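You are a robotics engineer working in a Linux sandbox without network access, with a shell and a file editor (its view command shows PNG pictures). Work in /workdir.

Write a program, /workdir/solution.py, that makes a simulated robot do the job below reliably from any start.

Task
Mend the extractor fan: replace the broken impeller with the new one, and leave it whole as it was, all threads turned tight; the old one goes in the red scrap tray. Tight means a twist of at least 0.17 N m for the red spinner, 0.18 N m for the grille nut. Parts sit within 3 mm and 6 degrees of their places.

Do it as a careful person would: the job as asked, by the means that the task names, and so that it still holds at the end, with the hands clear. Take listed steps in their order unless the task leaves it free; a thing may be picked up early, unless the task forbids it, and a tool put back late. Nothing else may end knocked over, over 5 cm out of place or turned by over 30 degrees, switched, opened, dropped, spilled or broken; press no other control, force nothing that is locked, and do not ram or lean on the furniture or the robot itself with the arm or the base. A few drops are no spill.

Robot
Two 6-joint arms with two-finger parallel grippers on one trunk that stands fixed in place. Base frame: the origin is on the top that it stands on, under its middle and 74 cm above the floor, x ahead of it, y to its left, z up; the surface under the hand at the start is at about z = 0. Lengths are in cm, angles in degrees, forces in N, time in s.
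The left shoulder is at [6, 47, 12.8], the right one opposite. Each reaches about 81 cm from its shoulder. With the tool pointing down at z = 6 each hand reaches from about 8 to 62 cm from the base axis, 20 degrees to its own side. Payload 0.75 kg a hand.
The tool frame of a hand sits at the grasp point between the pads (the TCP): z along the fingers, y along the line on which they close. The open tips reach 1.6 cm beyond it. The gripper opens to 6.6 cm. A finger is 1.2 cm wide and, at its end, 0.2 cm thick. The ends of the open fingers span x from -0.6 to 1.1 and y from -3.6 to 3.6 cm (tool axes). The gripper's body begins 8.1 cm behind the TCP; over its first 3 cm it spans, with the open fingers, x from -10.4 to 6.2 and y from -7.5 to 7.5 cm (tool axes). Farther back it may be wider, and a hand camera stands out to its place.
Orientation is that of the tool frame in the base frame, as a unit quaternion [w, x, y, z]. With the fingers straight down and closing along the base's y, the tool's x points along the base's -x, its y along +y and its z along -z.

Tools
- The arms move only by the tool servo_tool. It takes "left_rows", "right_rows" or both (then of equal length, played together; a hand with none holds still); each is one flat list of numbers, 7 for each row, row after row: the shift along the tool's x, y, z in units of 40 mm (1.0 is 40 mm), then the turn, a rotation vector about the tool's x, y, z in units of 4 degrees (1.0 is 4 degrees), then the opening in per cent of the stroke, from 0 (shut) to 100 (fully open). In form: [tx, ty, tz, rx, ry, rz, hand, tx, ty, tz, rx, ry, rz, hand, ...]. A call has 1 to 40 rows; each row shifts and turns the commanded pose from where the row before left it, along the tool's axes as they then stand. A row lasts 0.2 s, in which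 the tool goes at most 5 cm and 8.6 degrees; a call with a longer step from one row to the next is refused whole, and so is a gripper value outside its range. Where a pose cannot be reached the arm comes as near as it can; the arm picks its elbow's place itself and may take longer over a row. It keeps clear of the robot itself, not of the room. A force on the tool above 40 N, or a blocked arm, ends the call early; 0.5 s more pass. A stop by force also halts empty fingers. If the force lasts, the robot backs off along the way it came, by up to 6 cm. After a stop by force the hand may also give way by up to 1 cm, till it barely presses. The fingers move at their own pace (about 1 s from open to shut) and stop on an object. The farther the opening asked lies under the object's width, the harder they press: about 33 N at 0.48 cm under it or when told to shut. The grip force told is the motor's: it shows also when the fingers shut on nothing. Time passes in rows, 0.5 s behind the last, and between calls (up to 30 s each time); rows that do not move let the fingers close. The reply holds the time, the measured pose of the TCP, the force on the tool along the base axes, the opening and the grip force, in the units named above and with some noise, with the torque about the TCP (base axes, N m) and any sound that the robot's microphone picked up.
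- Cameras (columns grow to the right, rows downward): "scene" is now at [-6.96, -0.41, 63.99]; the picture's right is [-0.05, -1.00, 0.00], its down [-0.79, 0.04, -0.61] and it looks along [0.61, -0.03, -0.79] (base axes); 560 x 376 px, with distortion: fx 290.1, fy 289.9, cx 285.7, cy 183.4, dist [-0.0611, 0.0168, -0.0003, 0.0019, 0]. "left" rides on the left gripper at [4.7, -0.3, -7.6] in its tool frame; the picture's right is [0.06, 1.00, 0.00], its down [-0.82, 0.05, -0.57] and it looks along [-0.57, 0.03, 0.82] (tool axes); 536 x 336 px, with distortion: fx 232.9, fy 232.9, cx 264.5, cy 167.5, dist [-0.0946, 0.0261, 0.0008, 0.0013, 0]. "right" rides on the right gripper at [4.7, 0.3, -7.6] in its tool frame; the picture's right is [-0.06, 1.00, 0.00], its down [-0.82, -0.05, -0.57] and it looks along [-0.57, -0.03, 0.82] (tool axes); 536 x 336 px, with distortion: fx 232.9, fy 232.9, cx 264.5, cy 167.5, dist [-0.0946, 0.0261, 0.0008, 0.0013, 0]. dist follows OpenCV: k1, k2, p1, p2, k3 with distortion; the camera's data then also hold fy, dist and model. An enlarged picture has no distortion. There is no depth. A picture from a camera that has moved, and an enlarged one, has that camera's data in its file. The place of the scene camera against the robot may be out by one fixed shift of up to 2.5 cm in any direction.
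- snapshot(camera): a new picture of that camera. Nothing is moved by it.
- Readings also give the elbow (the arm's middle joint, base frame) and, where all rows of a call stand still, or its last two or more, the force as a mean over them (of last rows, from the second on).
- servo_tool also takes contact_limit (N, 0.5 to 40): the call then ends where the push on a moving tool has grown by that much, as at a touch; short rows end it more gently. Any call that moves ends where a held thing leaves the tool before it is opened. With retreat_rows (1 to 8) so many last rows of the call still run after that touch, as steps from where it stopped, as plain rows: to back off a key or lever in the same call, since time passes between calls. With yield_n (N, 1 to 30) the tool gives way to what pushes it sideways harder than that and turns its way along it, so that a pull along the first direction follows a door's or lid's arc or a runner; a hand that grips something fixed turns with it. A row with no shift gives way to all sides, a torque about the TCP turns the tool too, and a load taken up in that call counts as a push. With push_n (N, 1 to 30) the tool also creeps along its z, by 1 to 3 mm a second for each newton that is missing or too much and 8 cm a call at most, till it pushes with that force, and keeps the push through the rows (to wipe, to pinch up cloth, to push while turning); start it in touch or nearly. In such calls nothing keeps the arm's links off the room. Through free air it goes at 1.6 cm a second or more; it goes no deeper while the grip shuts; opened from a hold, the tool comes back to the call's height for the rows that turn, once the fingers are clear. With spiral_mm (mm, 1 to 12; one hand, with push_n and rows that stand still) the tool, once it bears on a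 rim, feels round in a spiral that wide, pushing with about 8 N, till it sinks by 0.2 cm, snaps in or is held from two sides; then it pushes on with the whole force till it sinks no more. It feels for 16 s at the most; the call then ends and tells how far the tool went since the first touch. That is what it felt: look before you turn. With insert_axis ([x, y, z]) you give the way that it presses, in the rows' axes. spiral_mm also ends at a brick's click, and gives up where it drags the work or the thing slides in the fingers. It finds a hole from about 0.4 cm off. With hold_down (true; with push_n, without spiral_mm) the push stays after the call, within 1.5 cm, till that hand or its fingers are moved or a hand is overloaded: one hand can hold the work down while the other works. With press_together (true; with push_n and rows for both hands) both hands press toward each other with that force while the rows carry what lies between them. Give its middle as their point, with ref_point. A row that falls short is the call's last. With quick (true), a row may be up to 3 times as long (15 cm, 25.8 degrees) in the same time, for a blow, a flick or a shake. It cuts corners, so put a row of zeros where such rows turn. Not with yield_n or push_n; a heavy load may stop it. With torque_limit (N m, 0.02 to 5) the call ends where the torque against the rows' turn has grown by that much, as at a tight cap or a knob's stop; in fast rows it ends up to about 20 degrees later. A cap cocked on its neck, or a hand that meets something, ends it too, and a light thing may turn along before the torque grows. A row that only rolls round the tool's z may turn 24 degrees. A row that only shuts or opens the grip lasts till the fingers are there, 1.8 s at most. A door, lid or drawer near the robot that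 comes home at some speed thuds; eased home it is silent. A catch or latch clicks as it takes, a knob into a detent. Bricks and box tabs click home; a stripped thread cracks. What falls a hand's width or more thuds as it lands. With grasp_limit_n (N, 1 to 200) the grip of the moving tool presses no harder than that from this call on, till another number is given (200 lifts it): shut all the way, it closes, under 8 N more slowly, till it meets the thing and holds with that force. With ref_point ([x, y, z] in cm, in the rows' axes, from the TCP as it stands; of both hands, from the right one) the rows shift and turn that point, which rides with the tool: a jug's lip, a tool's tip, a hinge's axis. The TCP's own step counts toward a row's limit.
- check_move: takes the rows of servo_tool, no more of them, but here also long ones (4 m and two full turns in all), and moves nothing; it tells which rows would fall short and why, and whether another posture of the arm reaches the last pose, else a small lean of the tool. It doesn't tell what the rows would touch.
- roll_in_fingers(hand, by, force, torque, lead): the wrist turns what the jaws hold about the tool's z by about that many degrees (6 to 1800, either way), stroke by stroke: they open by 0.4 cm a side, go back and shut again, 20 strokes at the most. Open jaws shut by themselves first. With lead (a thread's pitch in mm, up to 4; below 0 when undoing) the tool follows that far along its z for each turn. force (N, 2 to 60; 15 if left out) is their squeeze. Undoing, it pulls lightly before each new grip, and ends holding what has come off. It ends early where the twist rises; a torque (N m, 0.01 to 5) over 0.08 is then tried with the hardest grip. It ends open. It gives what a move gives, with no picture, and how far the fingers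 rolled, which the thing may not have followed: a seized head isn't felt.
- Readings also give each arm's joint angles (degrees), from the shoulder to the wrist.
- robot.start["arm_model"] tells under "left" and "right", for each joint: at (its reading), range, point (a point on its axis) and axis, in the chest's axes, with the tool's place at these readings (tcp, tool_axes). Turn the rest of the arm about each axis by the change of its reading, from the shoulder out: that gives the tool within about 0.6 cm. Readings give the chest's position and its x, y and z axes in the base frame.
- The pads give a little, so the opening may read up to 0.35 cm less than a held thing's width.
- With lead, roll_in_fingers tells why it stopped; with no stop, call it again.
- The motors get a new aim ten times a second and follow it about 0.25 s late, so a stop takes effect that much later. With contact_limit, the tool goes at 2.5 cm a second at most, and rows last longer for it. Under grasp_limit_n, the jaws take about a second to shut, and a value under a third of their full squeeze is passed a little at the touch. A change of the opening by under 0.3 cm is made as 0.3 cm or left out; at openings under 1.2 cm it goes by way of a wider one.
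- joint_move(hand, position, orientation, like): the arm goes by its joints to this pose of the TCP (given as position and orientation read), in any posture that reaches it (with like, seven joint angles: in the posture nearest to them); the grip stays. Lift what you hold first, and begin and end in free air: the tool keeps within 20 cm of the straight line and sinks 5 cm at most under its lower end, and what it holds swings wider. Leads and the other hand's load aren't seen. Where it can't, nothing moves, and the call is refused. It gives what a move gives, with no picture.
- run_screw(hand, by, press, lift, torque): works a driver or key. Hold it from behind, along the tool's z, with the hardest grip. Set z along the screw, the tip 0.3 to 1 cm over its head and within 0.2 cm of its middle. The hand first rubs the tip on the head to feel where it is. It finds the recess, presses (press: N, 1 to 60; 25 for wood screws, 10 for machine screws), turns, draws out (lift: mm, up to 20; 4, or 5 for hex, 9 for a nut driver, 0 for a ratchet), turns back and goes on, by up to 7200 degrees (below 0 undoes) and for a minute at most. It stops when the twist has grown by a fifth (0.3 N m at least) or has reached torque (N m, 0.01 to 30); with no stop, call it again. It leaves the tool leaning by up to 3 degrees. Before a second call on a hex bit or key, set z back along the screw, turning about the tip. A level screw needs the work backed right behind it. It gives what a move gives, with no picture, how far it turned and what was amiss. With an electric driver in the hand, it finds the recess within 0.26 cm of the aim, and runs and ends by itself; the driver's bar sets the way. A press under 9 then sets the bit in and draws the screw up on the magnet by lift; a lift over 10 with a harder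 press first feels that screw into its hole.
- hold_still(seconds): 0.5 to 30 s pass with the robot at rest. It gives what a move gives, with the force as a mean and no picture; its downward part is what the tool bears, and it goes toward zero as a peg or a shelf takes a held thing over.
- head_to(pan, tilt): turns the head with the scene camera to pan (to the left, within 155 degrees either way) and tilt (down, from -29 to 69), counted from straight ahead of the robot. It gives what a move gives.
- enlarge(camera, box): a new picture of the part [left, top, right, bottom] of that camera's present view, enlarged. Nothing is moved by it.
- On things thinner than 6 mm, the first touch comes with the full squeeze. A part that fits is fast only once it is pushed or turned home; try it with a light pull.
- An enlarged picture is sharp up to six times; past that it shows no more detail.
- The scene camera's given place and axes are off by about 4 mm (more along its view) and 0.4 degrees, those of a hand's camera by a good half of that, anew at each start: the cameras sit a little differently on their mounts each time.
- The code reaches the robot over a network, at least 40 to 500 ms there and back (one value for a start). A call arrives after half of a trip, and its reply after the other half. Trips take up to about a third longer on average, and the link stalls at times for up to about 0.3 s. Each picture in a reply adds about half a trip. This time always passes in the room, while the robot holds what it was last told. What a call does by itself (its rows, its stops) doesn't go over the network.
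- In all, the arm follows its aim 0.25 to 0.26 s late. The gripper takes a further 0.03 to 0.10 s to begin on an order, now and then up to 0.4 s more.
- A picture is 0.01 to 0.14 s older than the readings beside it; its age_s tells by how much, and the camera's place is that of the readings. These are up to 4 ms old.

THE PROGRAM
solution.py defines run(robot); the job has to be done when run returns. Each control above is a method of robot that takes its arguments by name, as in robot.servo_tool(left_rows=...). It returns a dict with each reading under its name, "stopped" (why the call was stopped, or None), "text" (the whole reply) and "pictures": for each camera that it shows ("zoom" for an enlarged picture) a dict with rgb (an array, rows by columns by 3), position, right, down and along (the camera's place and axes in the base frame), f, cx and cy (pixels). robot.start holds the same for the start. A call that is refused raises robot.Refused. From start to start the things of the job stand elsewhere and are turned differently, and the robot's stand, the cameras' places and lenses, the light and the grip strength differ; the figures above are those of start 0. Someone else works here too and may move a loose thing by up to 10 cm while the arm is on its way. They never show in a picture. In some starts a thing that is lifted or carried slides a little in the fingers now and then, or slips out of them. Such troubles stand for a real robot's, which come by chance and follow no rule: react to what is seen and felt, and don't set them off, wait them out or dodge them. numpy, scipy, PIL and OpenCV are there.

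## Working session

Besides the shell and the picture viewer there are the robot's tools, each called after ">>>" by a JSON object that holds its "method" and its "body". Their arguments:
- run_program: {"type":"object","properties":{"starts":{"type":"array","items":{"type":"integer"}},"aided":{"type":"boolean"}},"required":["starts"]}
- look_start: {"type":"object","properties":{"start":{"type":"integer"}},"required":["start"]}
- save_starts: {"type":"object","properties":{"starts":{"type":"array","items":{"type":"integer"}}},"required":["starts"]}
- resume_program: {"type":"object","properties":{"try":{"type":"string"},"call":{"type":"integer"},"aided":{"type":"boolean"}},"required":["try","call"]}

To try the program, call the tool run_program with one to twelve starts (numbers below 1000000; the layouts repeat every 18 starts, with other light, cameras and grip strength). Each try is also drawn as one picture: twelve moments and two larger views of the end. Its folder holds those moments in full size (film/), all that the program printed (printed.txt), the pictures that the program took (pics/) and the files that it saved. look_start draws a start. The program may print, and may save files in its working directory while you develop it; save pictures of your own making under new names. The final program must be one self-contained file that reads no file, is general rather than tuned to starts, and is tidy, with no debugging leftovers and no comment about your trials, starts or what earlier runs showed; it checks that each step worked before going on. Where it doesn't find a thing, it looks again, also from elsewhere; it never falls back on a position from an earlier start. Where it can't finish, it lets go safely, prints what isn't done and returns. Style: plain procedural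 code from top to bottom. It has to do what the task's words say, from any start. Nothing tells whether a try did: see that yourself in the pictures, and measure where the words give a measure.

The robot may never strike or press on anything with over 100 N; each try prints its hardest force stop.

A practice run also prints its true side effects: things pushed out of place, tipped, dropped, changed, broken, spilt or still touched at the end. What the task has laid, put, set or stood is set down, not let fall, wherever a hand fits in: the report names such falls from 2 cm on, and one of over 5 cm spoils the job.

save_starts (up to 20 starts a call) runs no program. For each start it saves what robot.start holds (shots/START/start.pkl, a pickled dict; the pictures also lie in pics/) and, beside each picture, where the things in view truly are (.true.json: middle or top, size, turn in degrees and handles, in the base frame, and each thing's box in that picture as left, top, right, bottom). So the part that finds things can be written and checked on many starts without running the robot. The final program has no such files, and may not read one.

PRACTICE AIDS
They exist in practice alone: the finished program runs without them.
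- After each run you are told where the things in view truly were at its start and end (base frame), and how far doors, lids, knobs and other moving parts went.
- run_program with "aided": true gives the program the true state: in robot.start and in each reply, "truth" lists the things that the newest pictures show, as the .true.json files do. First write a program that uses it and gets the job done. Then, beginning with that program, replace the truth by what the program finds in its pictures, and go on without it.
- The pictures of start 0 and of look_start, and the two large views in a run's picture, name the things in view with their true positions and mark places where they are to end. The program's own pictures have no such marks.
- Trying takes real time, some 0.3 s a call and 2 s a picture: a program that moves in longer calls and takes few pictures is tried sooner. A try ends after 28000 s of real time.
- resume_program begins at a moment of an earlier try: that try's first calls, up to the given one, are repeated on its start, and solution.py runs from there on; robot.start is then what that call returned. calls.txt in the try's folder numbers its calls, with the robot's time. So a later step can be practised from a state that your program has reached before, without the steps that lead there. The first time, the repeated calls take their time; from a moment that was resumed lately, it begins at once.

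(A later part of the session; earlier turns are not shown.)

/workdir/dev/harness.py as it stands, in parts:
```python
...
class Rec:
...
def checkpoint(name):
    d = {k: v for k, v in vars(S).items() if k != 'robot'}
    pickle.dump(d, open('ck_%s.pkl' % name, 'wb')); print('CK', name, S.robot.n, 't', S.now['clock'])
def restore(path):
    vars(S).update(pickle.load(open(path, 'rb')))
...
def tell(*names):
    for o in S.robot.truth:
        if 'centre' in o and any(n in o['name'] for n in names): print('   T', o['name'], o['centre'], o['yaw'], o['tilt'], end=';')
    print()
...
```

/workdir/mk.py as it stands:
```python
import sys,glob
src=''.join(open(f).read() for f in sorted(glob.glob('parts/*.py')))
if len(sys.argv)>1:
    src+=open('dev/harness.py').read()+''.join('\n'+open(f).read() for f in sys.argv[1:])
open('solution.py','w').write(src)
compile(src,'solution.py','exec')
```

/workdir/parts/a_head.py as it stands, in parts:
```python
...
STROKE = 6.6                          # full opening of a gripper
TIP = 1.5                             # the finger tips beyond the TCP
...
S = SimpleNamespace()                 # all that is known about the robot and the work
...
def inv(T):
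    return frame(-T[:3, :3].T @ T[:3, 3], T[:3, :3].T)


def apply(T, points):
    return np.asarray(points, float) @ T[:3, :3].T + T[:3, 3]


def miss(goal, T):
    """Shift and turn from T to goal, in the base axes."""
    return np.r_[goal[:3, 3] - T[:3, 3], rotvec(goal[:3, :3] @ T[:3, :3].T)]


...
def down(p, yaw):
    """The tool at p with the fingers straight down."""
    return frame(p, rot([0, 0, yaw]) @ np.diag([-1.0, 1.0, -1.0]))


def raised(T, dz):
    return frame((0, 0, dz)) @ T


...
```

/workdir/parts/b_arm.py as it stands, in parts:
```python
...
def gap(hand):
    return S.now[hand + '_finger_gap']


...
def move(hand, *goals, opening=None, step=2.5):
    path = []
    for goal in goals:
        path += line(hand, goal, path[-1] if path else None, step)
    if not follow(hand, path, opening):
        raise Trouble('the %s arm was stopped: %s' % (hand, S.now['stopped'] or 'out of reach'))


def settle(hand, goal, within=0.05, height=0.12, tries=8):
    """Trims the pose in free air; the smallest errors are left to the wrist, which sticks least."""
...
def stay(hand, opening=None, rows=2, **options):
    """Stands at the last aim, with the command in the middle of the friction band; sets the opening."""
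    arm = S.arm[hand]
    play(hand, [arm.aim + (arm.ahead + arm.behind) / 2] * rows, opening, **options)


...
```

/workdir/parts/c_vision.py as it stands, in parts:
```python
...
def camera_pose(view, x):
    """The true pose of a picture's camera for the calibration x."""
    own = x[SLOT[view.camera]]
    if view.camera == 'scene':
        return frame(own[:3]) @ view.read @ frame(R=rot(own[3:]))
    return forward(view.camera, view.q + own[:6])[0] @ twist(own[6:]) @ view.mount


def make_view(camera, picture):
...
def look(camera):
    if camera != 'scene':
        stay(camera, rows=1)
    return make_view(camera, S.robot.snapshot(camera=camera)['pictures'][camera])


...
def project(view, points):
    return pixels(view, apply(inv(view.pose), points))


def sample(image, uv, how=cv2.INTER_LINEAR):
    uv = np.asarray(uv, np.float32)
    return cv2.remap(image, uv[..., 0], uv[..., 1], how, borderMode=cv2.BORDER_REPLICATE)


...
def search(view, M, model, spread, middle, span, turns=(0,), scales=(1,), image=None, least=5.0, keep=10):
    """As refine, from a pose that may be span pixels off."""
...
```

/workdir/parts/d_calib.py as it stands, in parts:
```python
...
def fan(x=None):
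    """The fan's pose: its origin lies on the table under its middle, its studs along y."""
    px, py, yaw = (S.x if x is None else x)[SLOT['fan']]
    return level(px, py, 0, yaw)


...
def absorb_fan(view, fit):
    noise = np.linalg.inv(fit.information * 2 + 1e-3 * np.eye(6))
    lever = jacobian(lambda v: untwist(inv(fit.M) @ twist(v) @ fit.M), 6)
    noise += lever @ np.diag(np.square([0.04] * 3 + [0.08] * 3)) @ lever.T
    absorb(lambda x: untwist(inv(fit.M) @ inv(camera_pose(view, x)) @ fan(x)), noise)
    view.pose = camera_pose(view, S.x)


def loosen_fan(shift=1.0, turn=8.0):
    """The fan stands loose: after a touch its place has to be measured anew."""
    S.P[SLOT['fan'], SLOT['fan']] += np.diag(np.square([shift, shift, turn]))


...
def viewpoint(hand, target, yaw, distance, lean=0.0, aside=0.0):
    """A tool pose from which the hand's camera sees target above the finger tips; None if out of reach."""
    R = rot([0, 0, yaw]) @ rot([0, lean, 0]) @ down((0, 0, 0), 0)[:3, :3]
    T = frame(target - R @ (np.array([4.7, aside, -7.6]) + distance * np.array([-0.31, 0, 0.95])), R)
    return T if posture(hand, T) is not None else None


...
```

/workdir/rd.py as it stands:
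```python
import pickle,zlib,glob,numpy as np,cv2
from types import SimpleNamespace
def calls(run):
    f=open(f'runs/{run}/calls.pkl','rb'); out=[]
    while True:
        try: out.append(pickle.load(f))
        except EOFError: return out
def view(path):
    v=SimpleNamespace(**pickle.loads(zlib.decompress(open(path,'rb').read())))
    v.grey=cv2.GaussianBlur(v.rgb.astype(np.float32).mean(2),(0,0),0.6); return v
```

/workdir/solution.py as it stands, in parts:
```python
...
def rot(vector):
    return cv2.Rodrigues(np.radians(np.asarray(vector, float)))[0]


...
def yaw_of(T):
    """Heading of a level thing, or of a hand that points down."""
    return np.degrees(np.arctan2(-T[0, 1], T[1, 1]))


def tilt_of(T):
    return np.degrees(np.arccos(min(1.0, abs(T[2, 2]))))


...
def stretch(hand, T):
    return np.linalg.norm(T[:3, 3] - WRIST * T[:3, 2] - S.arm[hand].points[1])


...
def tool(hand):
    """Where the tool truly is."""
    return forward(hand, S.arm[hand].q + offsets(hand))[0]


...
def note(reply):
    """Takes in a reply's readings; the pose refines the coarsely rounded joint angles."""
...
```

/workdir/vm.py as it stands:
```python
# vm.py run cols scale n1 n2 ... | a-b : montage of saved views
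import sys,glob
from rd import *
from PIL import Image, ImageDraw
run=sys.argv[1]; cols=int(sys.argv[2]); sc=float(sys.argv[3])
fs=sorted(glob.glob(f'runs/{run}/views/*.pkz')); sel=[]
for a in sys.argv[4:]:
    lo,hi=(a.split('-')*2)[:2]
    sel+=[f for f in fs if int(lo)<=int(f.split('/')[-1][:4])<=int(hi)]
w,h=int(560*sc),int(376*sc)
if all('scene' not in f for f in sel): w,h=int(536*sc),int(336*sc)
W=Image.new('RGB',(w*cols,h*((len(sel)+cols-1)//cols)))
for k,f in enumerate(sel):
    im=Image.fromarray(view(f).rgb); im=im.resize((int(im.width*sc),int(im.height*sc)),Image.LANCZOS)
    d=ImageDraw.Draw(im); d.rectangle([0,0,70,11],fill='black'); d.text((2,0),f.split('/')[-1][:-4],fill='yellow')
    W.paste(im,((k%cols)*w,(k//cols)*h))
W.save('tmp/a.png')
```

```bash
cd /workdir && cat runs/010_start7/printed.txt | cut -c1-220 | tail -50; sed -n 100,190p runs/010_start7/mycalls.txt | cut -c1-200 | grep -v "None \[\]" ; ls runs/010_start7 runs/010_start7/views
```

```text
cal left -35 1.0 230 [ 0.03 -0.04  9.61  0.12 -0.14  0.02]
cal left 35 1.0 283 [ 0.01  0.04  9.58 -0.1  -0.22 -0.03]
cal left 70 0.9876543209876543 240 [-0.03  0.    9.6   0.22 -0.37 -0.01]
True [ 0.04 -0.25 -0.19  4.05 -2.18 -0.04 -0.13 -0.01 -0.26 -0.03 -0.23 -0.  ] [ 26.39   8.76 -27.47]
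fan 1.0 [ 26.44   8.82 -27.36]
   T extractor fan housing [26.4, 9.6, 5.8] -116.0 0;
0 2.5 [ 0.06  0.02 -0.11 -0.12  0.14 -0.  ] -0.05 [29.2, 15.4, 10.4] -177.0 0 [26.4, 9.7, 5.8] -116.0 0
1 2.3 [-0.02 -0.1  -0.21 -0.06 -0.15  0.  ] -0.11 [29.3, 15.4, 10.5] 122.0 0 [26.4, 9.7, 5.8] -116.0 0
2 2.46 [ 0.05 -0.11 -0.05 -0.22 -0.18  0.  ] -0.1 [29.2, 15.5, 10.5] 62.0 0 [26.4, 9.7, 5.8] -116.0 0
3 2.46 [-0.   -0.06 -0.15 -0.04 -0.   -0.  ] -0.06 [29.3, 15.5, 10.6] 1.0 0 [26.4, 9.7, 5.8] -116.0 0
4 2.3 [-0.04 -0.04 -0.2   0.17  0.15  0.  ] -0.1 [29.3, 15.5, 10.7] -60.0 0 [26.5, 9.7, 5.8] -116.0 0
5 2.46 [-0.09 -0.18 -0.18 -0.15 -0.08  0.  ] -0.07 [29.3, 15.5, 10.8] -120.0 0 [26.5, 9.7, 5.8] -116.0 0
6 2.46 [-0.09 -0.16 -0.04 -0.09 -0.07  0.  ] -0.05 [29.3, 15.5, 10.9] 180.0 0 [26.5, 9.8, 5.8] -116.0 0
7 2.3 [-0.12 -0.13 -0.07  0.09 -0.   -0.  ] -0.03 [29.4, 15.5, 10.9] 119.0 0 [26.6, 9.8, 5.8] -116.0 0
8 2.42 [-0.23 -0.24 -0.11 -0.11 -0.03  0.  ] -0.06 [29.5, 15.5, 10.9] 60.0 0 [26.6, 9.8, 5.8] -117.0 0
   T extractor fan housing [26.6, 9.8, 5.8] -117.0 0;   T grille nut [29.4, 15.5, 12.4] 60.0 1;   T grille nut [23.8, 4.0, 10.3] -117.0 0;
parked [-0.02  0.05 -0.14  0.13  0.02 -0.71]
   T grille nut [15.3, 33.5, 1.4] -33.0 0;   T grille nut [23.8, 4.0, 10.3] -117.0 0;
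CK nut1 100 t 166.1
fan 0.9607843137254902 [ 26.64   9.   -27.65]
   T extractor fan housing [26.6, 9.8, 5.8] -117.0 0;
0 2.42 [ 0.28  0.32 -0.16  0.58 -0.08  0.  ] -0.05 [23.6, 3.9, 10.5] 180.0 0 [26.6, 9.5, 5.8] -119.0 0
1 2.38 [ 0.26  0.13 -0.08  0.18 -0.11 -0.  ] -0.08 [23.5, 4.0, 10.5] 113.0 0 [26.6, 9.6, 5.8] -119.0 0
2 2.34 [ 0.38  0.48 -0.29  0.92  0.13  0.  ] -0.08 [23.5, 3.8, 10.7] 53.0 1 [26.4, 9.5, 5.8] -117.0 1
3 2.5 [ 0.48  0.34 -0.23  0.53 -0.2  -0.  ] -0.07 [23.4, 3.8, 10.6] -10.0 0 [26.3, 9.4, 5.8] -118.0 0
4 2.3 [ 0.49  0.26  0.02  0.24 -0.3  -0.  ] -0.08 [23.3, 3.9, 10.7] -79.0 0 [26.3, 9.6, 5.8] -118.0 0
5 2.42 [ 0.69  0.51 -0.21  0.76 -0.36 -0.  ] -0.07 [23.2, 3.9, 10.9] -142.0 1 [26.1, 9.5, 5.8] -117.0 1
6 2.3 [ 0.67  0.4  -0.12  0.53 -0.31 -0.  ] -0.05 [23.2, 4.0, 11.0] 143.0 1 [26.1, 9.7, 5.8] -118.0 1
7 2.3 [ 0.62  0.42 -0.23  0.67 -0.36 -0.  ] -0.04 [23.2, 3.9, 11.0] 64.0 1 [25.9, 9.7, 5.8] -115.0 0
8 1.56 [ 0.18  0.99 -1.26  2.88  0.83  0.03] -0.13 [23.9, 4.4, 12.1] -105.0 3 [23.4, 10.2, 6.3] -84.0 6
   T extractor fan housing [23.5, 9.6, 5.8] -84.0 0;   T grille nut [15.3, 33.5, 1.4] -33.0 0;   T grille nut [24.0, 4.4, 13.8] -105.0 3;
parked [-0.05  0.11 -0.06  0.12 -0.15 -0.32]
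   T grille nut [20.5, 31.7, 1.4] -31.0 0;   T grille nut [17.2, 27.4, 1.4] 174.0 0;
CK nut-1 183 t 304.1
fan 0.15816326530612246 [ 26.47  10.3  -10.97]
   T extractor fan housing [23.5, 9.6, 5.8] -84.0 0;
0.0
CK grille 202 t 325.8
[ 0.04  0.02  0.06 -0.16  0.06 -0.06]
   T extractor fan housing [23.5, 9.6, 5.8] -84.0 0;   T dust filter [23.4, 9.7, 8.2] -83.0 0;   T fan grille [23.6, 9.8, 9.2] -84.0 0;   T grille nut [20.5, 31.7, 1.4] -31.0 0;   T grille nut [17.2, 27.4, 1.4] 174.0 0;
[-0.19  0.02  0.13 -0.02 -0.1   0.11]
   T extractor fan housing [23.5, 9.6, 5.8] -84.0 0;   T dust filter [23.4, 9.7, 8.2] -83.0 0;   T fan grille [23.6, 9.8, 9.2] -84.0 0;   T grille nut [20.5, 31.7, 1.4] -31.0 0;   T grille nut [17.2, 27.4, 1.4] 174.0 0;
[-0.04 -0.08 -0.14  0.2   0.13  0.07]
   T extractor fan housing [23.5, 9.6, 5.8] -84.0 0;   T dust filter [23.4, 9.7, 8.2] -83.0 0;   T fan grille [23.6, 9.8, 9.2] -84.0 0;   T grille nut [20.5, 31.7, 1.4] -31.0 0;   T grille nut [17.2, 27.4, 1.4] 174.0 0;
[ 0.05  0.09 -0.01 -0.02 -0.05 -0.29]
   T extractor fan housing [23.5, 9.6, 5.8] -84.0 0;   T dust filter [23.4, 9.7, 8.2] -83.0 0;   T fan grille [23.6, 9.8, 9.2] -84.0 0;   T grille nut [20.5, 31.7, 1.4] -31.0 0;   T grille nut [17.2, 27.4, 1.4] 174.0 0;
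parked [ 0.02  0.04  0.16 -0.31  0.16 -0.12]
   T fan grille [23.6, 9.8, 9.2] -84.0 0;   T grille nut [20.5, 31.7, 1.4] -31.0 0;   T grille nut [17.2, 27.4, 1.4] 174.0 0;
[{'name': 'dust filter', 'centre': [23.4, 9.7, 8.2], 'size': [11.0, 11.0, 1.9], 'yaw': -83.0, 'tilt': 0, 'foot_top_z': [7.2, 9.1]}]
CK open 236 t 364.5
runs/010_start7:
calls.pkl
calls.txt
ck_grille.pkl
ck_nut-1.pkl
ck_nut1.pkl
ck_open.pkl
film
film.png
mycalls.txt
pics
printed.txt
solution.py
views

runs/010_start7/views:
0002_scene.pkz
0003_scene.pkz
0007_left.pkz
0010_left.pkz
0013_left.pkz
0016_left.pkz
0019_left.pkz
0022_left.pkz
0025_left.pkz
0088_left.pkz
0091_left.pkz
0099_left.pkz
0103_left.pkz
0172_left.pkz
0175_left.pkz
0182_left.pkz
0186_left.pkz
0190_left.pkz
0202_left.pkz
0205_left.pkz
0208_left.pkz
0211_left.pkz
0214_left.pkz
0217_left.pkz
0225_left.pkz
0229_left.pkz
0232_left.pkz
0233_scene.pkz
0235_scene.pkz
0236_scene.pkz
```

```bash
cd /workdir && python3 vm.py 010_start7 2 1.0 2-3
```

```text
(no output)
```

View /workdir/tmp/a.png

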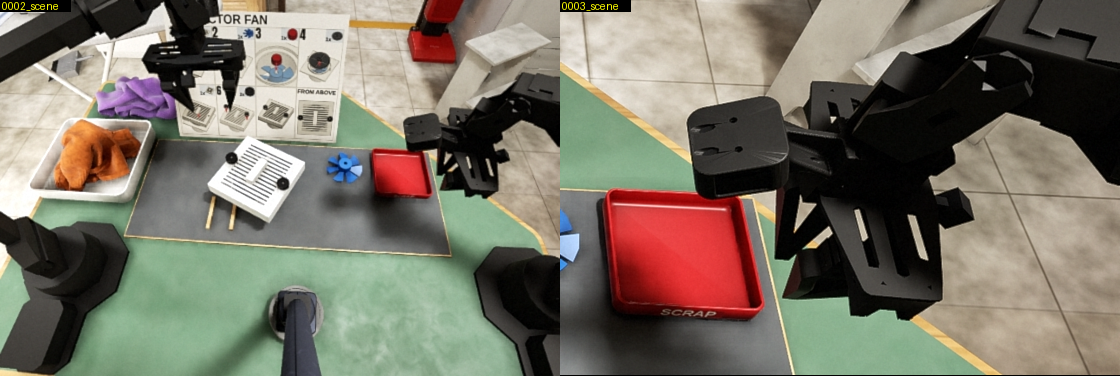

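```bash
cd /workdir && cat > tmp/an1.py <<'E'
import sys; sys.path.insert(0,'.')
exec(open('runs/010_start7/solution.py').read().split('# ================= dev harness')[0])
from rd import calls
import pickle
np.set_printoptions(suppress=True, linewidth=200, precision=2)
vars(S).update(pickle.load(open('runs/010_start7/ck_nut-1.pkl','rb')))
C=calls('010_start7')
goal=np.array([26.64,9.0,0])+rot([0,0,-27.65])@[0,-6.4,11.4]
for n,name,k,r in C:
    if 103<=n<=135 or 160<=n<=174:
        if name!='servo_tool': continue
        note(r); T=tool('left')
        rows=np.array(k['left_rows']).reshape(-1,7)
        print(n,len(rows),rows[:,:6].sum(0)*4,int(rows[-1,6]),'|',T[:3,3]-goal,round(yaw_of(T)),round(tilt_of(T),1),r['left_finger_gap'],r['left_wrist_force'],r['stopped'] or '', 'reach' if 'reach' in r['text'] else '')
print(stretch('left',T))
E
python3 tmp/an1.py
```

```text
104 2 [-0.16  0.24  0.96  0.12  0.03  0.15] 63 | [-0.23 -0.16  2.94] 0 0.2 4.21 [0.2, -6.0, 0.9]  
105 2 [-0.18  0.14 -0.03  0.1   0.15 -0.01] 63 | [ 0.06 -0.05  2.94] 0 0.1 4.21 [1.6, -4.7, 0.4]  
106 2 [ 0.24 -0.04 -0.06  0.09  0.04 -0.03] 63 | [ 0.04 -0.01  2.94] 0 0.2 4.21 [3.4, -4.2, 1.1]  
107 7 [ 0.32 -0.3   3.93 -1.15  0.12  0.77] 63 | [ 0.15  0.07 -0.07] 0 0.5 4.21 [0.8, -0.7, 1.8]  
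108 10 [  0.     0.     0.     0.     0.   217.56] 54 | [ 0.03  0.15 -0.3 ] 143 0.7 3.67 [0.0, 1.0, 5.8]  
109 2 [ 0.31 -0.01 -1.26 -1.25  1.6  -1.03] 54 | [-0.02 -0.02 -0.26] 143 0.2 3.63 [1.3, -1.8, -2.0]  
110 2 [-0.15 -0.16 -0.21  0.3  -0.2  -0.22] 54 | [ 0.02  0.13 -0.04] 143 0.4 3.63 [0.6, -0.6, -2.5]  
111 2 [ 0.12  0.18  0.54 -0.13 -0.25 -0.14] 54 | [ 0.04 -0.06 -0.02] 143 0.2 3.63 [-0.2, 1.2, -2.0]  
112 4 [-0.05 -0.04 -0.    0.11 -0.14  0.35] 0 | [-0.08 -0.12 -0.01] 143 0.2 2.42 [-1.6, 2.0, -0.2]  
113 14 [   0.    0.    0.    0.    0. -300.] 0 | [-0.28 -0.32  0.16] 82 0.6 2.42 [0.0, -4.5, -0.1]  
115 3 [0. 0. 0. 0. 0. 0.] 54 | [-0.07 -0.1   0.17] 83 0.2 3.63 [-0.3, 1.7, -1.4]  
116 14 [  0.     0.     0.     0.     0.   300.66] 54 | [ 0.06 -0.1   0.15] 143 0.3 3.63 [0.6, -1.9, 0.3]  
117 2 [-0.29 -0.1   0.33  0.27 -0.57 -0.39] 54 | [-0.03  0.05 -0.02] 142 0.1 3.63 [0.4, -4.5, 0.7]  
118 4 [ 0.32  0.09 -0.4  -0.22  0.71 -0.02] 0 | [-0.31 -0.11  0.  ] 142 0.3 2.42 [-1.5, 0.5, 0.0]  
119 14 [   0.    0.    0.    0.    0. -300.] 0 | [-0.25 -0.13  0.08] 82 0.2 2.38 [-0.6, 0.4, 0.5]  
121 3 [0. 0. 0. 0. 0. 0.] 54 | [-0.15 -0.1   0.11] 82 0.2 3.59 [-0.1, 2.2, -1.1]  
122 14 [  0.     0.     0.     0.     0.   300.45] 54 | [ 0.03 -0.14  0.12] 143 0.4 3.59 [0.8, -4.3, -0.1]  
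123 2 [-0.01 -0.03 -0.12  0.19 -0.   -0.66] 54 | [-0.01 -0.02  0.16] 142 0.1 3.59 [0.2, 1.4, -2.0]  
124 2 [-0.23 -0.11  0.47  0.24 -0.37 -0.3 ] 54 | [-0.06  0.1  -0.19] 143 0.1 3.59 [2.7, -5.3, 0.0]  
125 2 [ 0.45  0.28 -0.16 -0.23  0.26 -0.39] 54 | [ 0.02 -0.09  0.19] 143 0.2 3.59 [-0.4, 3.0, -0.7]  
126 2 [-0.35 -0.21  0.    0.05 -0.14  1.09] 54 | [ 0.05 -0.07  0.17] 143 0.3 3.59 [1.0, -4.0, 0.8]  
127 4 [ 0.11  0.05 -0.14 -0.14  0.24 -0.37] 0 | [-0.14 -0.24  0.12] 143 0.5 2.34 [0.5, -3.6, 0.5]  
128 14 [   0.    0.    0.    0.    0. -300.] 0 | [-0.37 -0.48  0.29] 81 0.9 2.34 [0.7, -7.8, 1.8]  
130 3 [0. 0. 0. 0. 0. 0.] 54 | [ 0.02 -0.25  0.26] 82 0.7 3.63 [2.2, -3.4, 0.9]  
131 14 [  0.     0.     0.     0.     0.   300.68] 54 | [ 0.14 -0.11  0.18] 143 0.6 3.63 [1.9, -4.9, 0.1]  
132 2 [-0.06  0.03  0.56  0.26 -0.94 -0.76] 54 | [ 0.09 -0.04  0.13] 143 0.3 3.63 [-0.6, 2.6, 1.2]  
133 2 [-0.05 -0.01 -0.65 -0.45  0.48 -0.48] 54 | [-0.08  0.04  0.14] 143 0.3 3.63 [-1.3, 1.7, -1.4]  
134 2 [ 0.16 -0.04 -0.01  0.11  0.48 -0.06] 54 | [ 0.05 -0.02  0.13] 143 0.1 3.63 [-0.3, -1.0, 0.4]  
135 4 [-0.06  0.02 -0.   -0.05 -0.18  0.56] 0 | [-0.45 -0.26  0.19] 143 0.3 2.5 [-2.4, 1.0, 0.0]  
160 14 [  0.     0.     0.     0.     0.   300.28] 54 | [-0.06  0.02  0.1 ] 143 0.1 3.63 [0.0, 1.4, -1.7]  
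161 4 [0. 0. 0. 0. 0. 0.] 0 | [-0.4  -0.16  0.15] 142 0.3 2.3 [-2.0, -0.6, -0.1]  
162 14 [   0.    0.    0.    0.    0. -300.] 0 | [-0.61 -0.42  0.23] 81 0.8 2.3 [-1.1, -0.9, 0.8]  
164 3 [0. 0. 0. 0. 0. 0.] 54 | [-0.04 -0.19  0.22] 82 0.5 3.63 [0.8, -1.7, 0.4]  
165 14 [  0.   0.   0.   0.   0. 300.] 54 | [-0.05 -0.11  0.22] 143 0.4 3.63 [1.0, -1.5, 0.2]  
166 2 [-0.19 -0.08  0.82  0.86 -0.92 -0.44] 54 | [ 0.06  0.02 -0.04] 143 0.4 3.63 [1.3, 0.3, 1.4]  
167 4 [ 0.13  0.08 -0.85 -0.75  0.94 -0.11] 0 | [-0.48 -0.22 -0.05] 142 0.3 2.3 [-1.8, -1.6, 0.0]  
168 14 [   0.    0.    0.    0.    0. -300.] 0 | [-0.17 -0.99  1.26] 81 3.0 1.56 [3.4, -9.5, 6.3]  
170 5 [ 1.   -0.24 -3.6   1.76  3.77  1.13] 0 | [-0.18 -0.96  2.89] 82 2.9 1.56 [0.1, 0.6, -4.4]  
171 1 [-0.15  0.15  0.88 -0.57 -0.95  0.07] 0 | [-0.12 -1.07  2.9 ] 81 3.3 1.56 [2.1, -4.9, 1.2]  
173 21 [-9.83 20.4  11.91 -2.15 -1.19 83.55] 0 | [-7.75 23.68 -7.7 ] 0 0.4 1.52 [-0.4, -1.2, 2.3]  
174 1 [-0.18 -0.39 -0.48  0.74 -0.46 -0.11] 0 | [-7.77 23.75 -7.73] 0 0.2 1.52 [-0.2, 1.0, -3.6]  
24.742290665381326
```

```bash
cd /workdir
cat > dev/util.py <<'E'
def zoom(cam, P, half):
    v = S.last[cam]
    u = project(v, P); b = [int(u[0] - half * 1.5), int(u[1] - half), int(u[0] + half * 1.5), int(u[1] + half)]
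    H, W = v.grey.shape
    b = [max(0, b[0]), max(0, b[1]), min(W, b[2]), min(H, b[3])]
    return make_view(cam, S.robot.enlarge(camera=cam, box=b)['pictures']['zoom'])
def L(cam):
    if not hasattr(S, 'last'): S.last = {}
    S.last[cam] = look(cam); return S.last[cam]
def seefan(h):
    loosen_fan()
    v = L(h); fit = search(v, inv(v.pose) @ fan(), grille_edges, [3, 3, 3, 10, 10, 10], [0, 0, 9.6], 30, (-16, -12, -8, -4, 0, 4, 8, 12, 16))
    if fit.share > 0.8: absorb_fan(v, fit)
    print('fan', fit.share, S.x[30:33]); tell('housing')
def park(h, p, yaw=0, hi=16):
    T = tool(h)
    move(h, down([T[0, 3], T[1, 3], hi], yaw_of(T)), down([p[0], p[1], hi], yaw), down(np.add(p, [0, 0, 1.5]), yaw)); L(h)
    settle(h, down(np.add(p, [0, 0, 1.0]), yaw), 0.1)
    move(h, down(p, yaw), step=0.3); print('parked', miss(down(p, yaw), tool(h)))
    stay(h, gap(h) + 1.5, 4)
    move(h, down(np.add(p, [0, 0, 4]), yaw)); L(h)
    move(h, down([p[0], p[1], hi], yaw))
def resume(robot, path, n):
    S.robot = Rec(robot); restore(path); note(robot.start); S.robot.n = n
    return S.robot
E
cat > dev/e4.py <<'E'
def run(robot):
    robot = resume(robot, '/workdir/runs/010_start7/ck_nut-1.pkl', 183)
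    h = 'left'
    S.x[30:33] = [23.5, 8.8, 5]
    move(h, down(apply(fan(), [-3, 0, 17]), yaw_of(fan())), opening=3.5); seefan(h)
    G = down(apply(fan(), [0, 0, 9.6 + TIP + 0.3]), yaw_of(fan()))
    move(h, raised(G, 3)); settle(h, raised(G, 2.5)); L(h); move(h, G, step=0.5); settle(h, G); stay(h, 0, 5); print(gap(h)); L(h)
    checkpoint('grille')
    for dz in (1, 2, 3, 5):
        move(h, raised(G, dz), step=0.4); L(h); print(miss(raised(G, dz), tool(h))); tell('fan grille', 'housing', 'filter')
    park(h, [2, 22, G[2, 3] - 7.2], 0); tell('fan grille')
    move(h, down(apply(fan(), [-5, 0, 17]), 0), opening=STROKE); L(h)
    move(h, down(apply(fan(), [0, 0, 14]), 60)); L(h); zoom(h, apply(fan(), [0, 0, 8]), 90)
    move(h, down([25, 25, 20], 0)); L('scene'); zoom('scene', apply(fan(), [0, 0, 7]), 40)
    print([o for o in robot.truth if 'filter' in o['name'] or 'spinner' in o['name'] or 'broken' in o['name']])
    checkpoint('open')
E
python3 mk.py dev/util.py dev/e4.py
```

```text
(no output)
```

>>> {"method": "resume_program", "body": {"try": "010_start7", "call": 183, "aided": true}}

```text
start 7: the program ran to its end; ended at 371 s after 60 calls; force stops 0; side effects: none; picture: runs/011_start7/film.png
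truly, at the start (base frame, cm): extractor fan housing middle [26.4, 9.6, 5.8], turned -116.0 degrees; new impeller middle [34.4, -10.3, 2.0], turned 156.0 degrees; dust filter middle [26.4, 9.6, 8.2], turned -116.0 degrees; fan grille middle [26.4, 9.6, 9.2], turned -116.0 degrees; grille nut middle [29.2, 15.4, 10.3], turned -116.0 degrees; grille nut middle [23.5, 3.9, 10.3], turned -116.0 degrees; red scrap tray top [33.5, -23.8, 1.1], turned -90.0 degrees; grey work board middle [27.5, 3.2, 0.8], turned -90.0 degrees; leaflet middle [52.5, 12.5, 13.3], turned -90.0 degrees; red scrap tray middle [33.5, -23.8, 1.8], turned -90.0 degrees; orange t-shirt middle [33.3, 53.4, 3.8], its own corners (two of the hem, then the upper outer ends) [[27.4, 52.8, 0.5], [31.7, 53.2, 0.5], [36.5, 43.3, 0.5], [28.8, 60.9, 0.7]], the middle of its top edge [42.1, 52.3, 0.5], 21% lying open; white laundry tray middle [33.0, 52.5, 2.3], turned -90.0 degrees
truly, at the end (base frame, cm): extractor fan housing middle [23.5, 9.6, 5.8], turned -84.0 degrees; new impeller middle [34.5, -10.3, 2.0], turned 156.0 degrees; dust filter middle [23.4, 9.7, 8.2], turned -83.0 degrees; fan grille middle [1.7, 22.3, 2.0], turned -89.0 degrees; grille nut middle [20.5, 31.7, 1.4], turned -31.0 degrees; grille nut middle [17.2, 27.4, 1.4], turned 174.0 degrees; red scrap tray top [33.5, -23.8, 1.1], turned -90.0 degrees; red scrap tray middle [33.5, -23.8, 1.8], turned -90.0 degrees; grey work board middle [27.5, 3.2, 0.8], turned -90.0 degrees; leaflet middle [52.5, 12.5, 13.3], turned -90.0 degrees; orange t-shirt middle [33.3, 53.4, 3.8], its own corners (two of the hem, then the upper outer ends) [[27.4, 52.8, 0.5], [31.7, 53.2, 0.5], [36.5, 43.3, 0.5], [28.8, 60.9, 0.7]], the middle of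 its top edge [42.1, 52.3, 0.5], 21% lying open; white laundry tray middle [33.0, 52.5, 2.3], turned -90.0 degrees; purple towel middle [54.9, 48.8, 2.2], its own corners [[57.3, 59.2, 0.3], [50.3, 45.5, 0.3], [52.7, 34.6, 0.3], [63.5, 57.3, 0.3]], 23% lying open
fan 1.0 [23.52  8.99  5.23]
   T extractor fan housing [23.5, 9.6, 5.8] -84.0 0;
1.72
CK grille 207 t 330.2
[-0.08  0.13 -0.03  0.15  0.14  0.12]
   T extractor fan housing [23.5, 9.6, 5.8] -84.0 0;   T dust filter [23.4, 9.7, 8.2] -83.0 0;   T fan grille [23.5, 9.7, 10.2] -84.0 0;
[ 0.02  0.01 -0.07  0.2   0.04  0.03]
   T extractor fan housing [23.5, 9.6, 5.8] -84.0 0;   T dust filter [23.4, 9.7, 8.2] -83.0 0;   T fan grille [23.5, 9.7, 11.2] -84.0 0;
[ 0.02 -0.05 -0.11  0.1   0.04  0.1 ]
   T extractor fan housing [23.5, 9.6, 5.8] -84.0 0;   T dust filter [23.4, 9.7, 8.2] -83.0 0;   T fan grille [23.5, 9.8, 12.3] -84.0 0;
[ 0.04 -0.06  0.02  0.15  0.05  0.14]
   T extractor fan housing [23.5, 9.6, 5.8] -84.0 0;   T dust filter [23.4, 9.7, 8.2] -83.0 0;   T fan grille [23.5, 9.8, 14.2] -84.0 0;
parked [-0.05 -0.09 -0.05  0.19  0.41  0.03]
   T fan grille [1.7, 22.3, 2.0] -89.0 0;
[{'name': 'dust filter', 'centre': [23.4, 9.7, 8.2], 'size': [11.0, 11.0, 1.9], 'yaw': -83.0, 'tilt': 0, 'foot_top_z': [7.2, 9.1]}]
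CK open 243 t 370.3
```

```bash
cd /workdir; ls runs/011_start7/views; python3 vm.py 011_start7 3 1.0 200-250
```

```text
0186_left.pkz
0197_left.pkz
0207_left.pkz
0210_left.pkz
0213_left.pkz
0216_left.pkz
0219_left.pkz
0222_left.pkz
0232_left.pkz
0236_left.pkz
0239_left.pkz
0240_left.pkz
0242_scene.pkz
0243_scene.pkz
```

View /workdir/tmp/a.png

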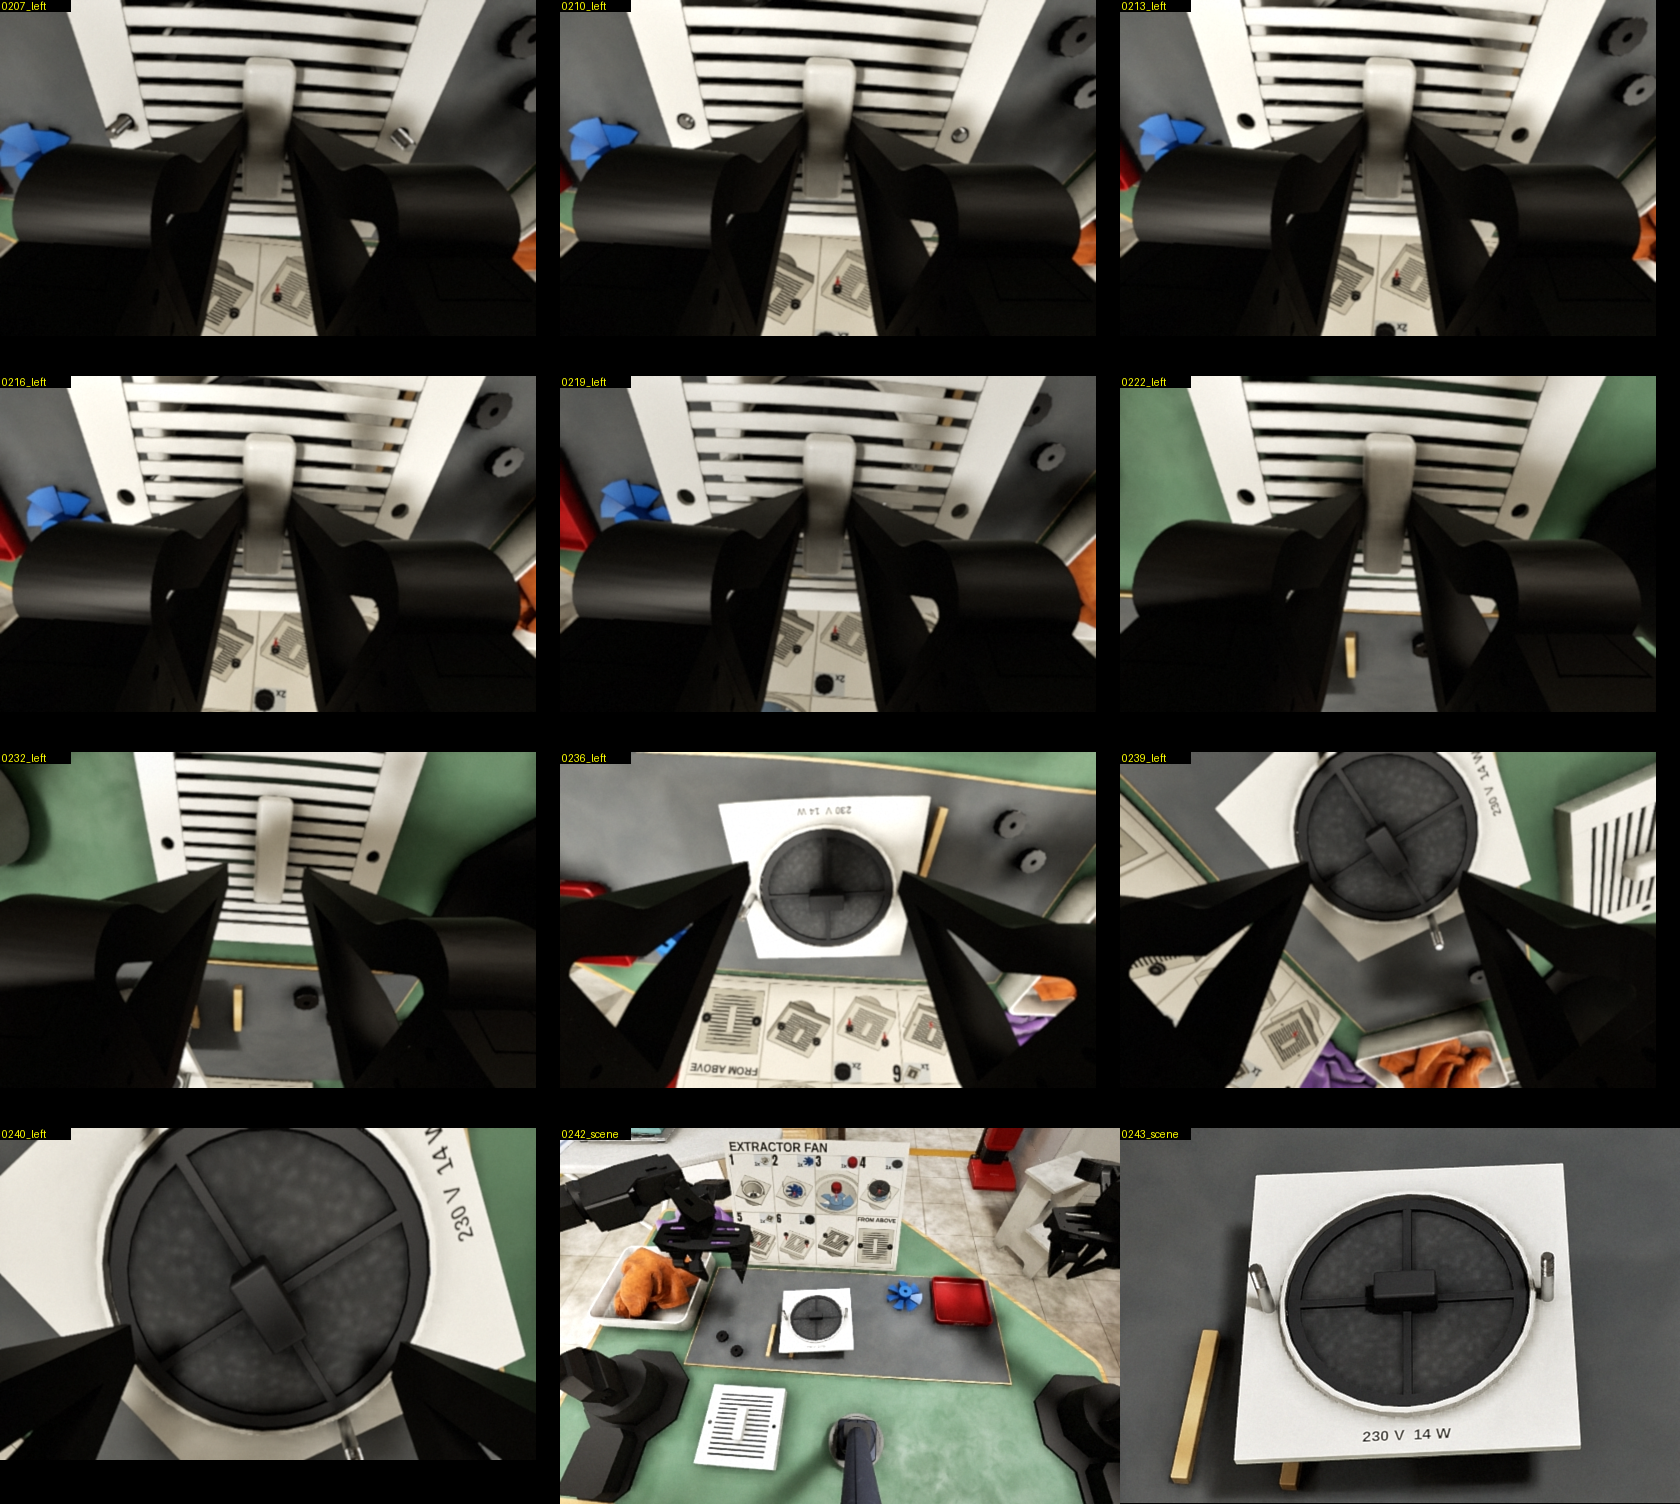

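```bash
cd /workdir && cat > lib.py <<'E'
import glob, pickle
exec(''.join(open(f).read() for f in sorted(glob.glob('/workdir/parts/*.py'))))
from rd import calls, view as rdview
from PIL import Image, ImageDraw
np.set_printoptions(suppress=True, linewidth=200, precision=2)
def ck(path): vars(S).update(pickle.load(open(path,'rb')))
def V(run,n):
    v=rdview(glob.glob(f'/workdir/runs/{run}/views/{n:04d}_*.pkz')[0]); v.pose=camera_pose(v,S.x); return v
def topview(v,T,z,half,res=0.02,gamma=1.0):
    u=np.arange(-half,half,res)+res/2
    X,Y=np.meshgrid(-u,-u,indexing='ij')
    uv=project(v,apply(T,np.stack([X,Y,np.full_like(X,z)],-1)))
    im=sample(v.rgb,uv,cv2.INTER_CUBIC)
    return (255*(im/255.)**gamma).astype(np.uint8)
def grid(im,half,res=0.02,step=1):
    im=im.copy(); n=im.shape[0]
    for k in np.arange(-int(half),int(half)+1,step):
        p=int(round((half-k)/res))
        if 0<=p<n:
            for q in np.arange(-int(half),int(half)+1,step):
                r=int(round((half-q)/res)); cv2.drawMarker(im,(p,r),(255,0,0) if (k or q) else (0,255,0),cv2.MARKER_CROSS,7,1)
    return im
def show(ims,cols,path='/workdir/tmp/a.png'):
    h=max(i.shape[0] for i in ims); w=max(i.shape[1] for i in ims)
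    W=np.zeros((h*((len(ims)+cols-1)//cols),w*cols,3),np.uint8)
    for k,i in enumerate(ims): W[(k//cols)*h:(k//cols)*h+i.shape[0],(k%cols)*w:(k%cols)*w+i.shape[1]]=i if i.ndim==3 else i[...,None]
    Image.fromarray(W).save(path)
def dots(v,uv,good=None,sc=2,gamma=1.0,box=None):
    im=cv2.resize((255*(v.rgb/255.)**gamma).astype(np.uint8),None,fx=sc,fy=sc,interpolation=cv2.INTER_CUBIC)
    for k,p in enumerate(np.reshape(uv,(-1,2))):
        c=(0,255,0) if good is None or good[k] else (255,0,0)
        cv2.circle(im,(int(round(((p[0]+.5)*sc-.5)*16)),int(round(((p[1]+.5)*sc-.5)*16))),14,c,-1,cv2.LINE_AA,4)
    if box is not None: im=im[int(box[1]*sc):int(box[3]*sc),int(box[0]*sc):int(box[2]*sc)]
    return im
E
cat > tmp/an2.py <<'E'
import sys; sys.path.insert(0,'/workdir')
from lib import *
ck('runs/011_start7/ck_open.pkl')
ims=[]
for z in (7.2,7.8,9.1):
    for n in (236,240):
        ims.append(grid(topview(V('011_start7',n),fan(),z,8,0.03,0.6),8,0.03))
show([ims[i] for i in (0,2,4,1,3,5)],3)
E
python3 tmp/an2.py
```

```text
(no output)
```

View /workdir/tmp/a.png

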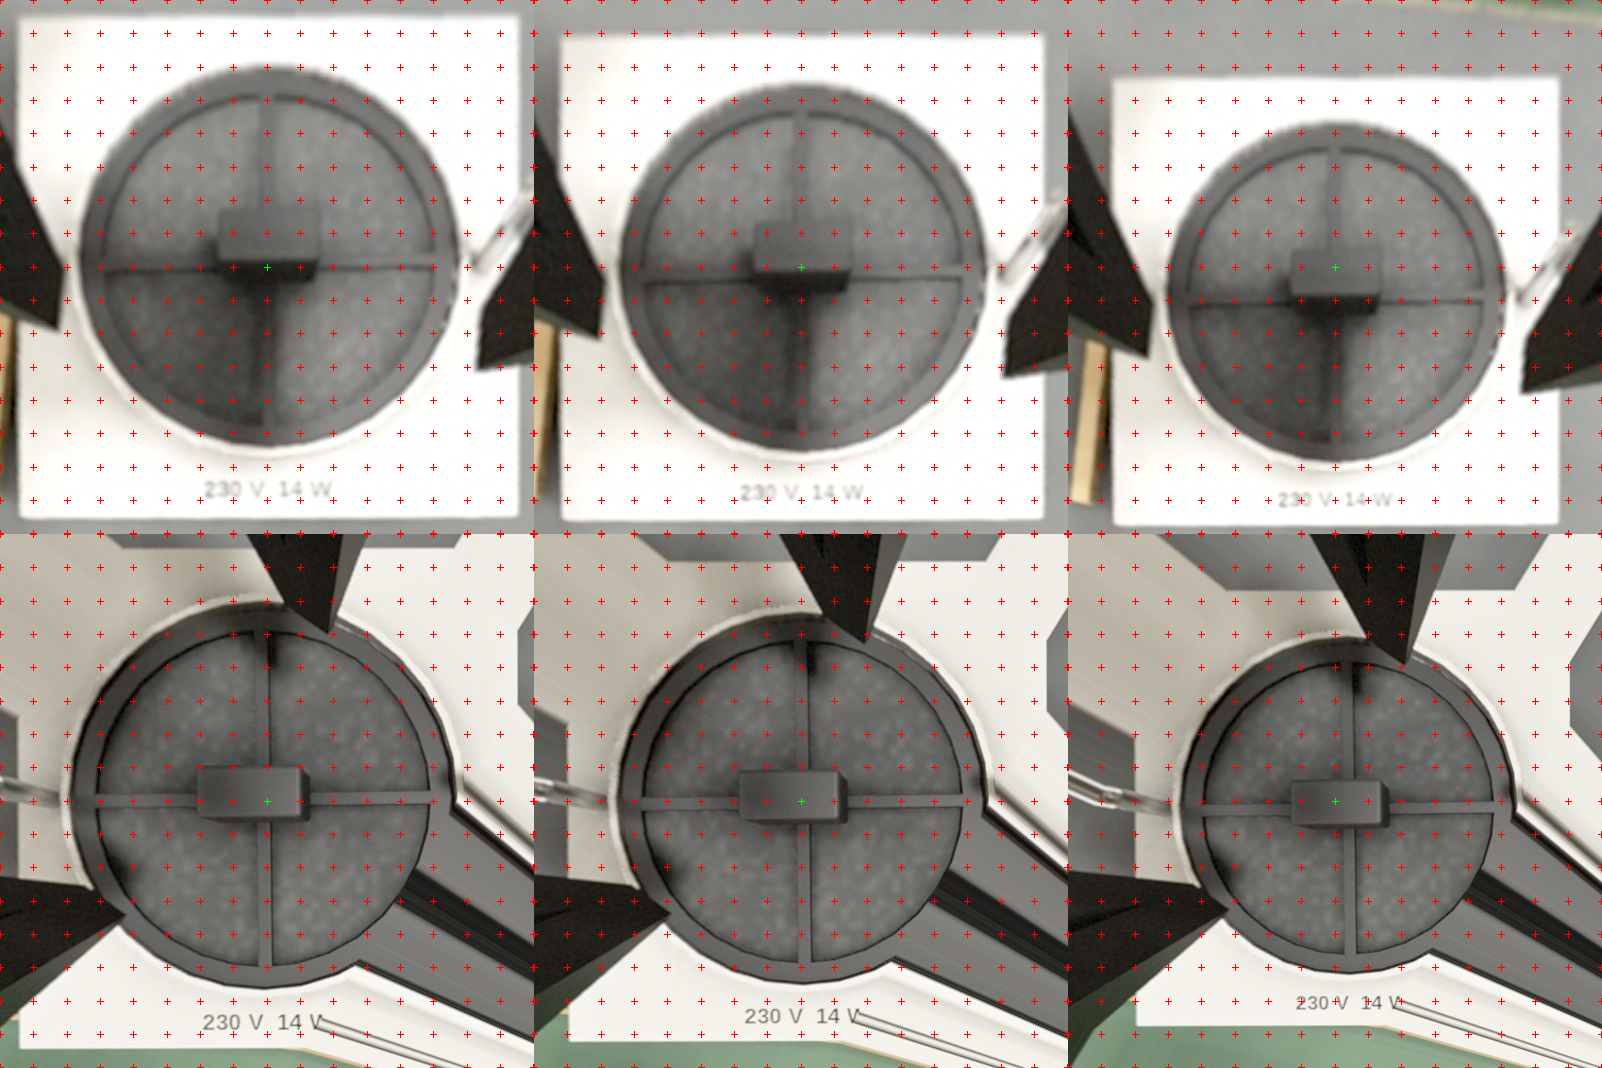

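```bash
cd /workdir
cat > dev/e5.py <<'E'
def run(robot):
    robot = resume(robot, '/workdir/runs/011_start7/ck_open.pkl', 243)
    h = 'left'
    G = down(apply(fan(), [0, 0, 9.5]), yaw_of(fan()) + 90)
    move(h, raised(G, 7), opening=3.0); L(h)
    move(h, raised(G, 3)); settle(h, raised(G, 2.5)); L(h); move(h, G, step=0.5); settle(h, G); stay(h, 0, 5); print(gap(h)); L(h)
    for dz in (1, 3, 6):
        move(h, raised(G, dz), step=0.4); L(h); print(miss(raised(G, dz), tool(h))); tell('housing', 'filter')
    park(h, [22, 24, G[2, 3] - 7.2 + 0.7], 90); tell('filter')
    for yaw, d, lean in ((0, 20, 0), (0, 15, 10), (70, 15, 0), (-60, 17, -10), (0, 14, -15)):
        T = viewpoint(h, apply(fan(), [0, 0, 7]), yaw, d, lean)
        if T is None: continue
        move(h, T, opening=STROKE); L(h); zoom(h, apply(fan(), [0, 0, 5]), 70)
    move(h, down([25, 25, 20], 0)); L('scene'); zoom('scene', apply(fan(), [0, 0, 7]), 35)
    print([o for o in robot.truth if 'filter' in o['name'] or 'spinner' in o['name'] or 'impeller' in o['name']])
    checkpoint('in')
E
python3 mk.py dev/util.py dev/e5.py
```

```text
(no output)
```

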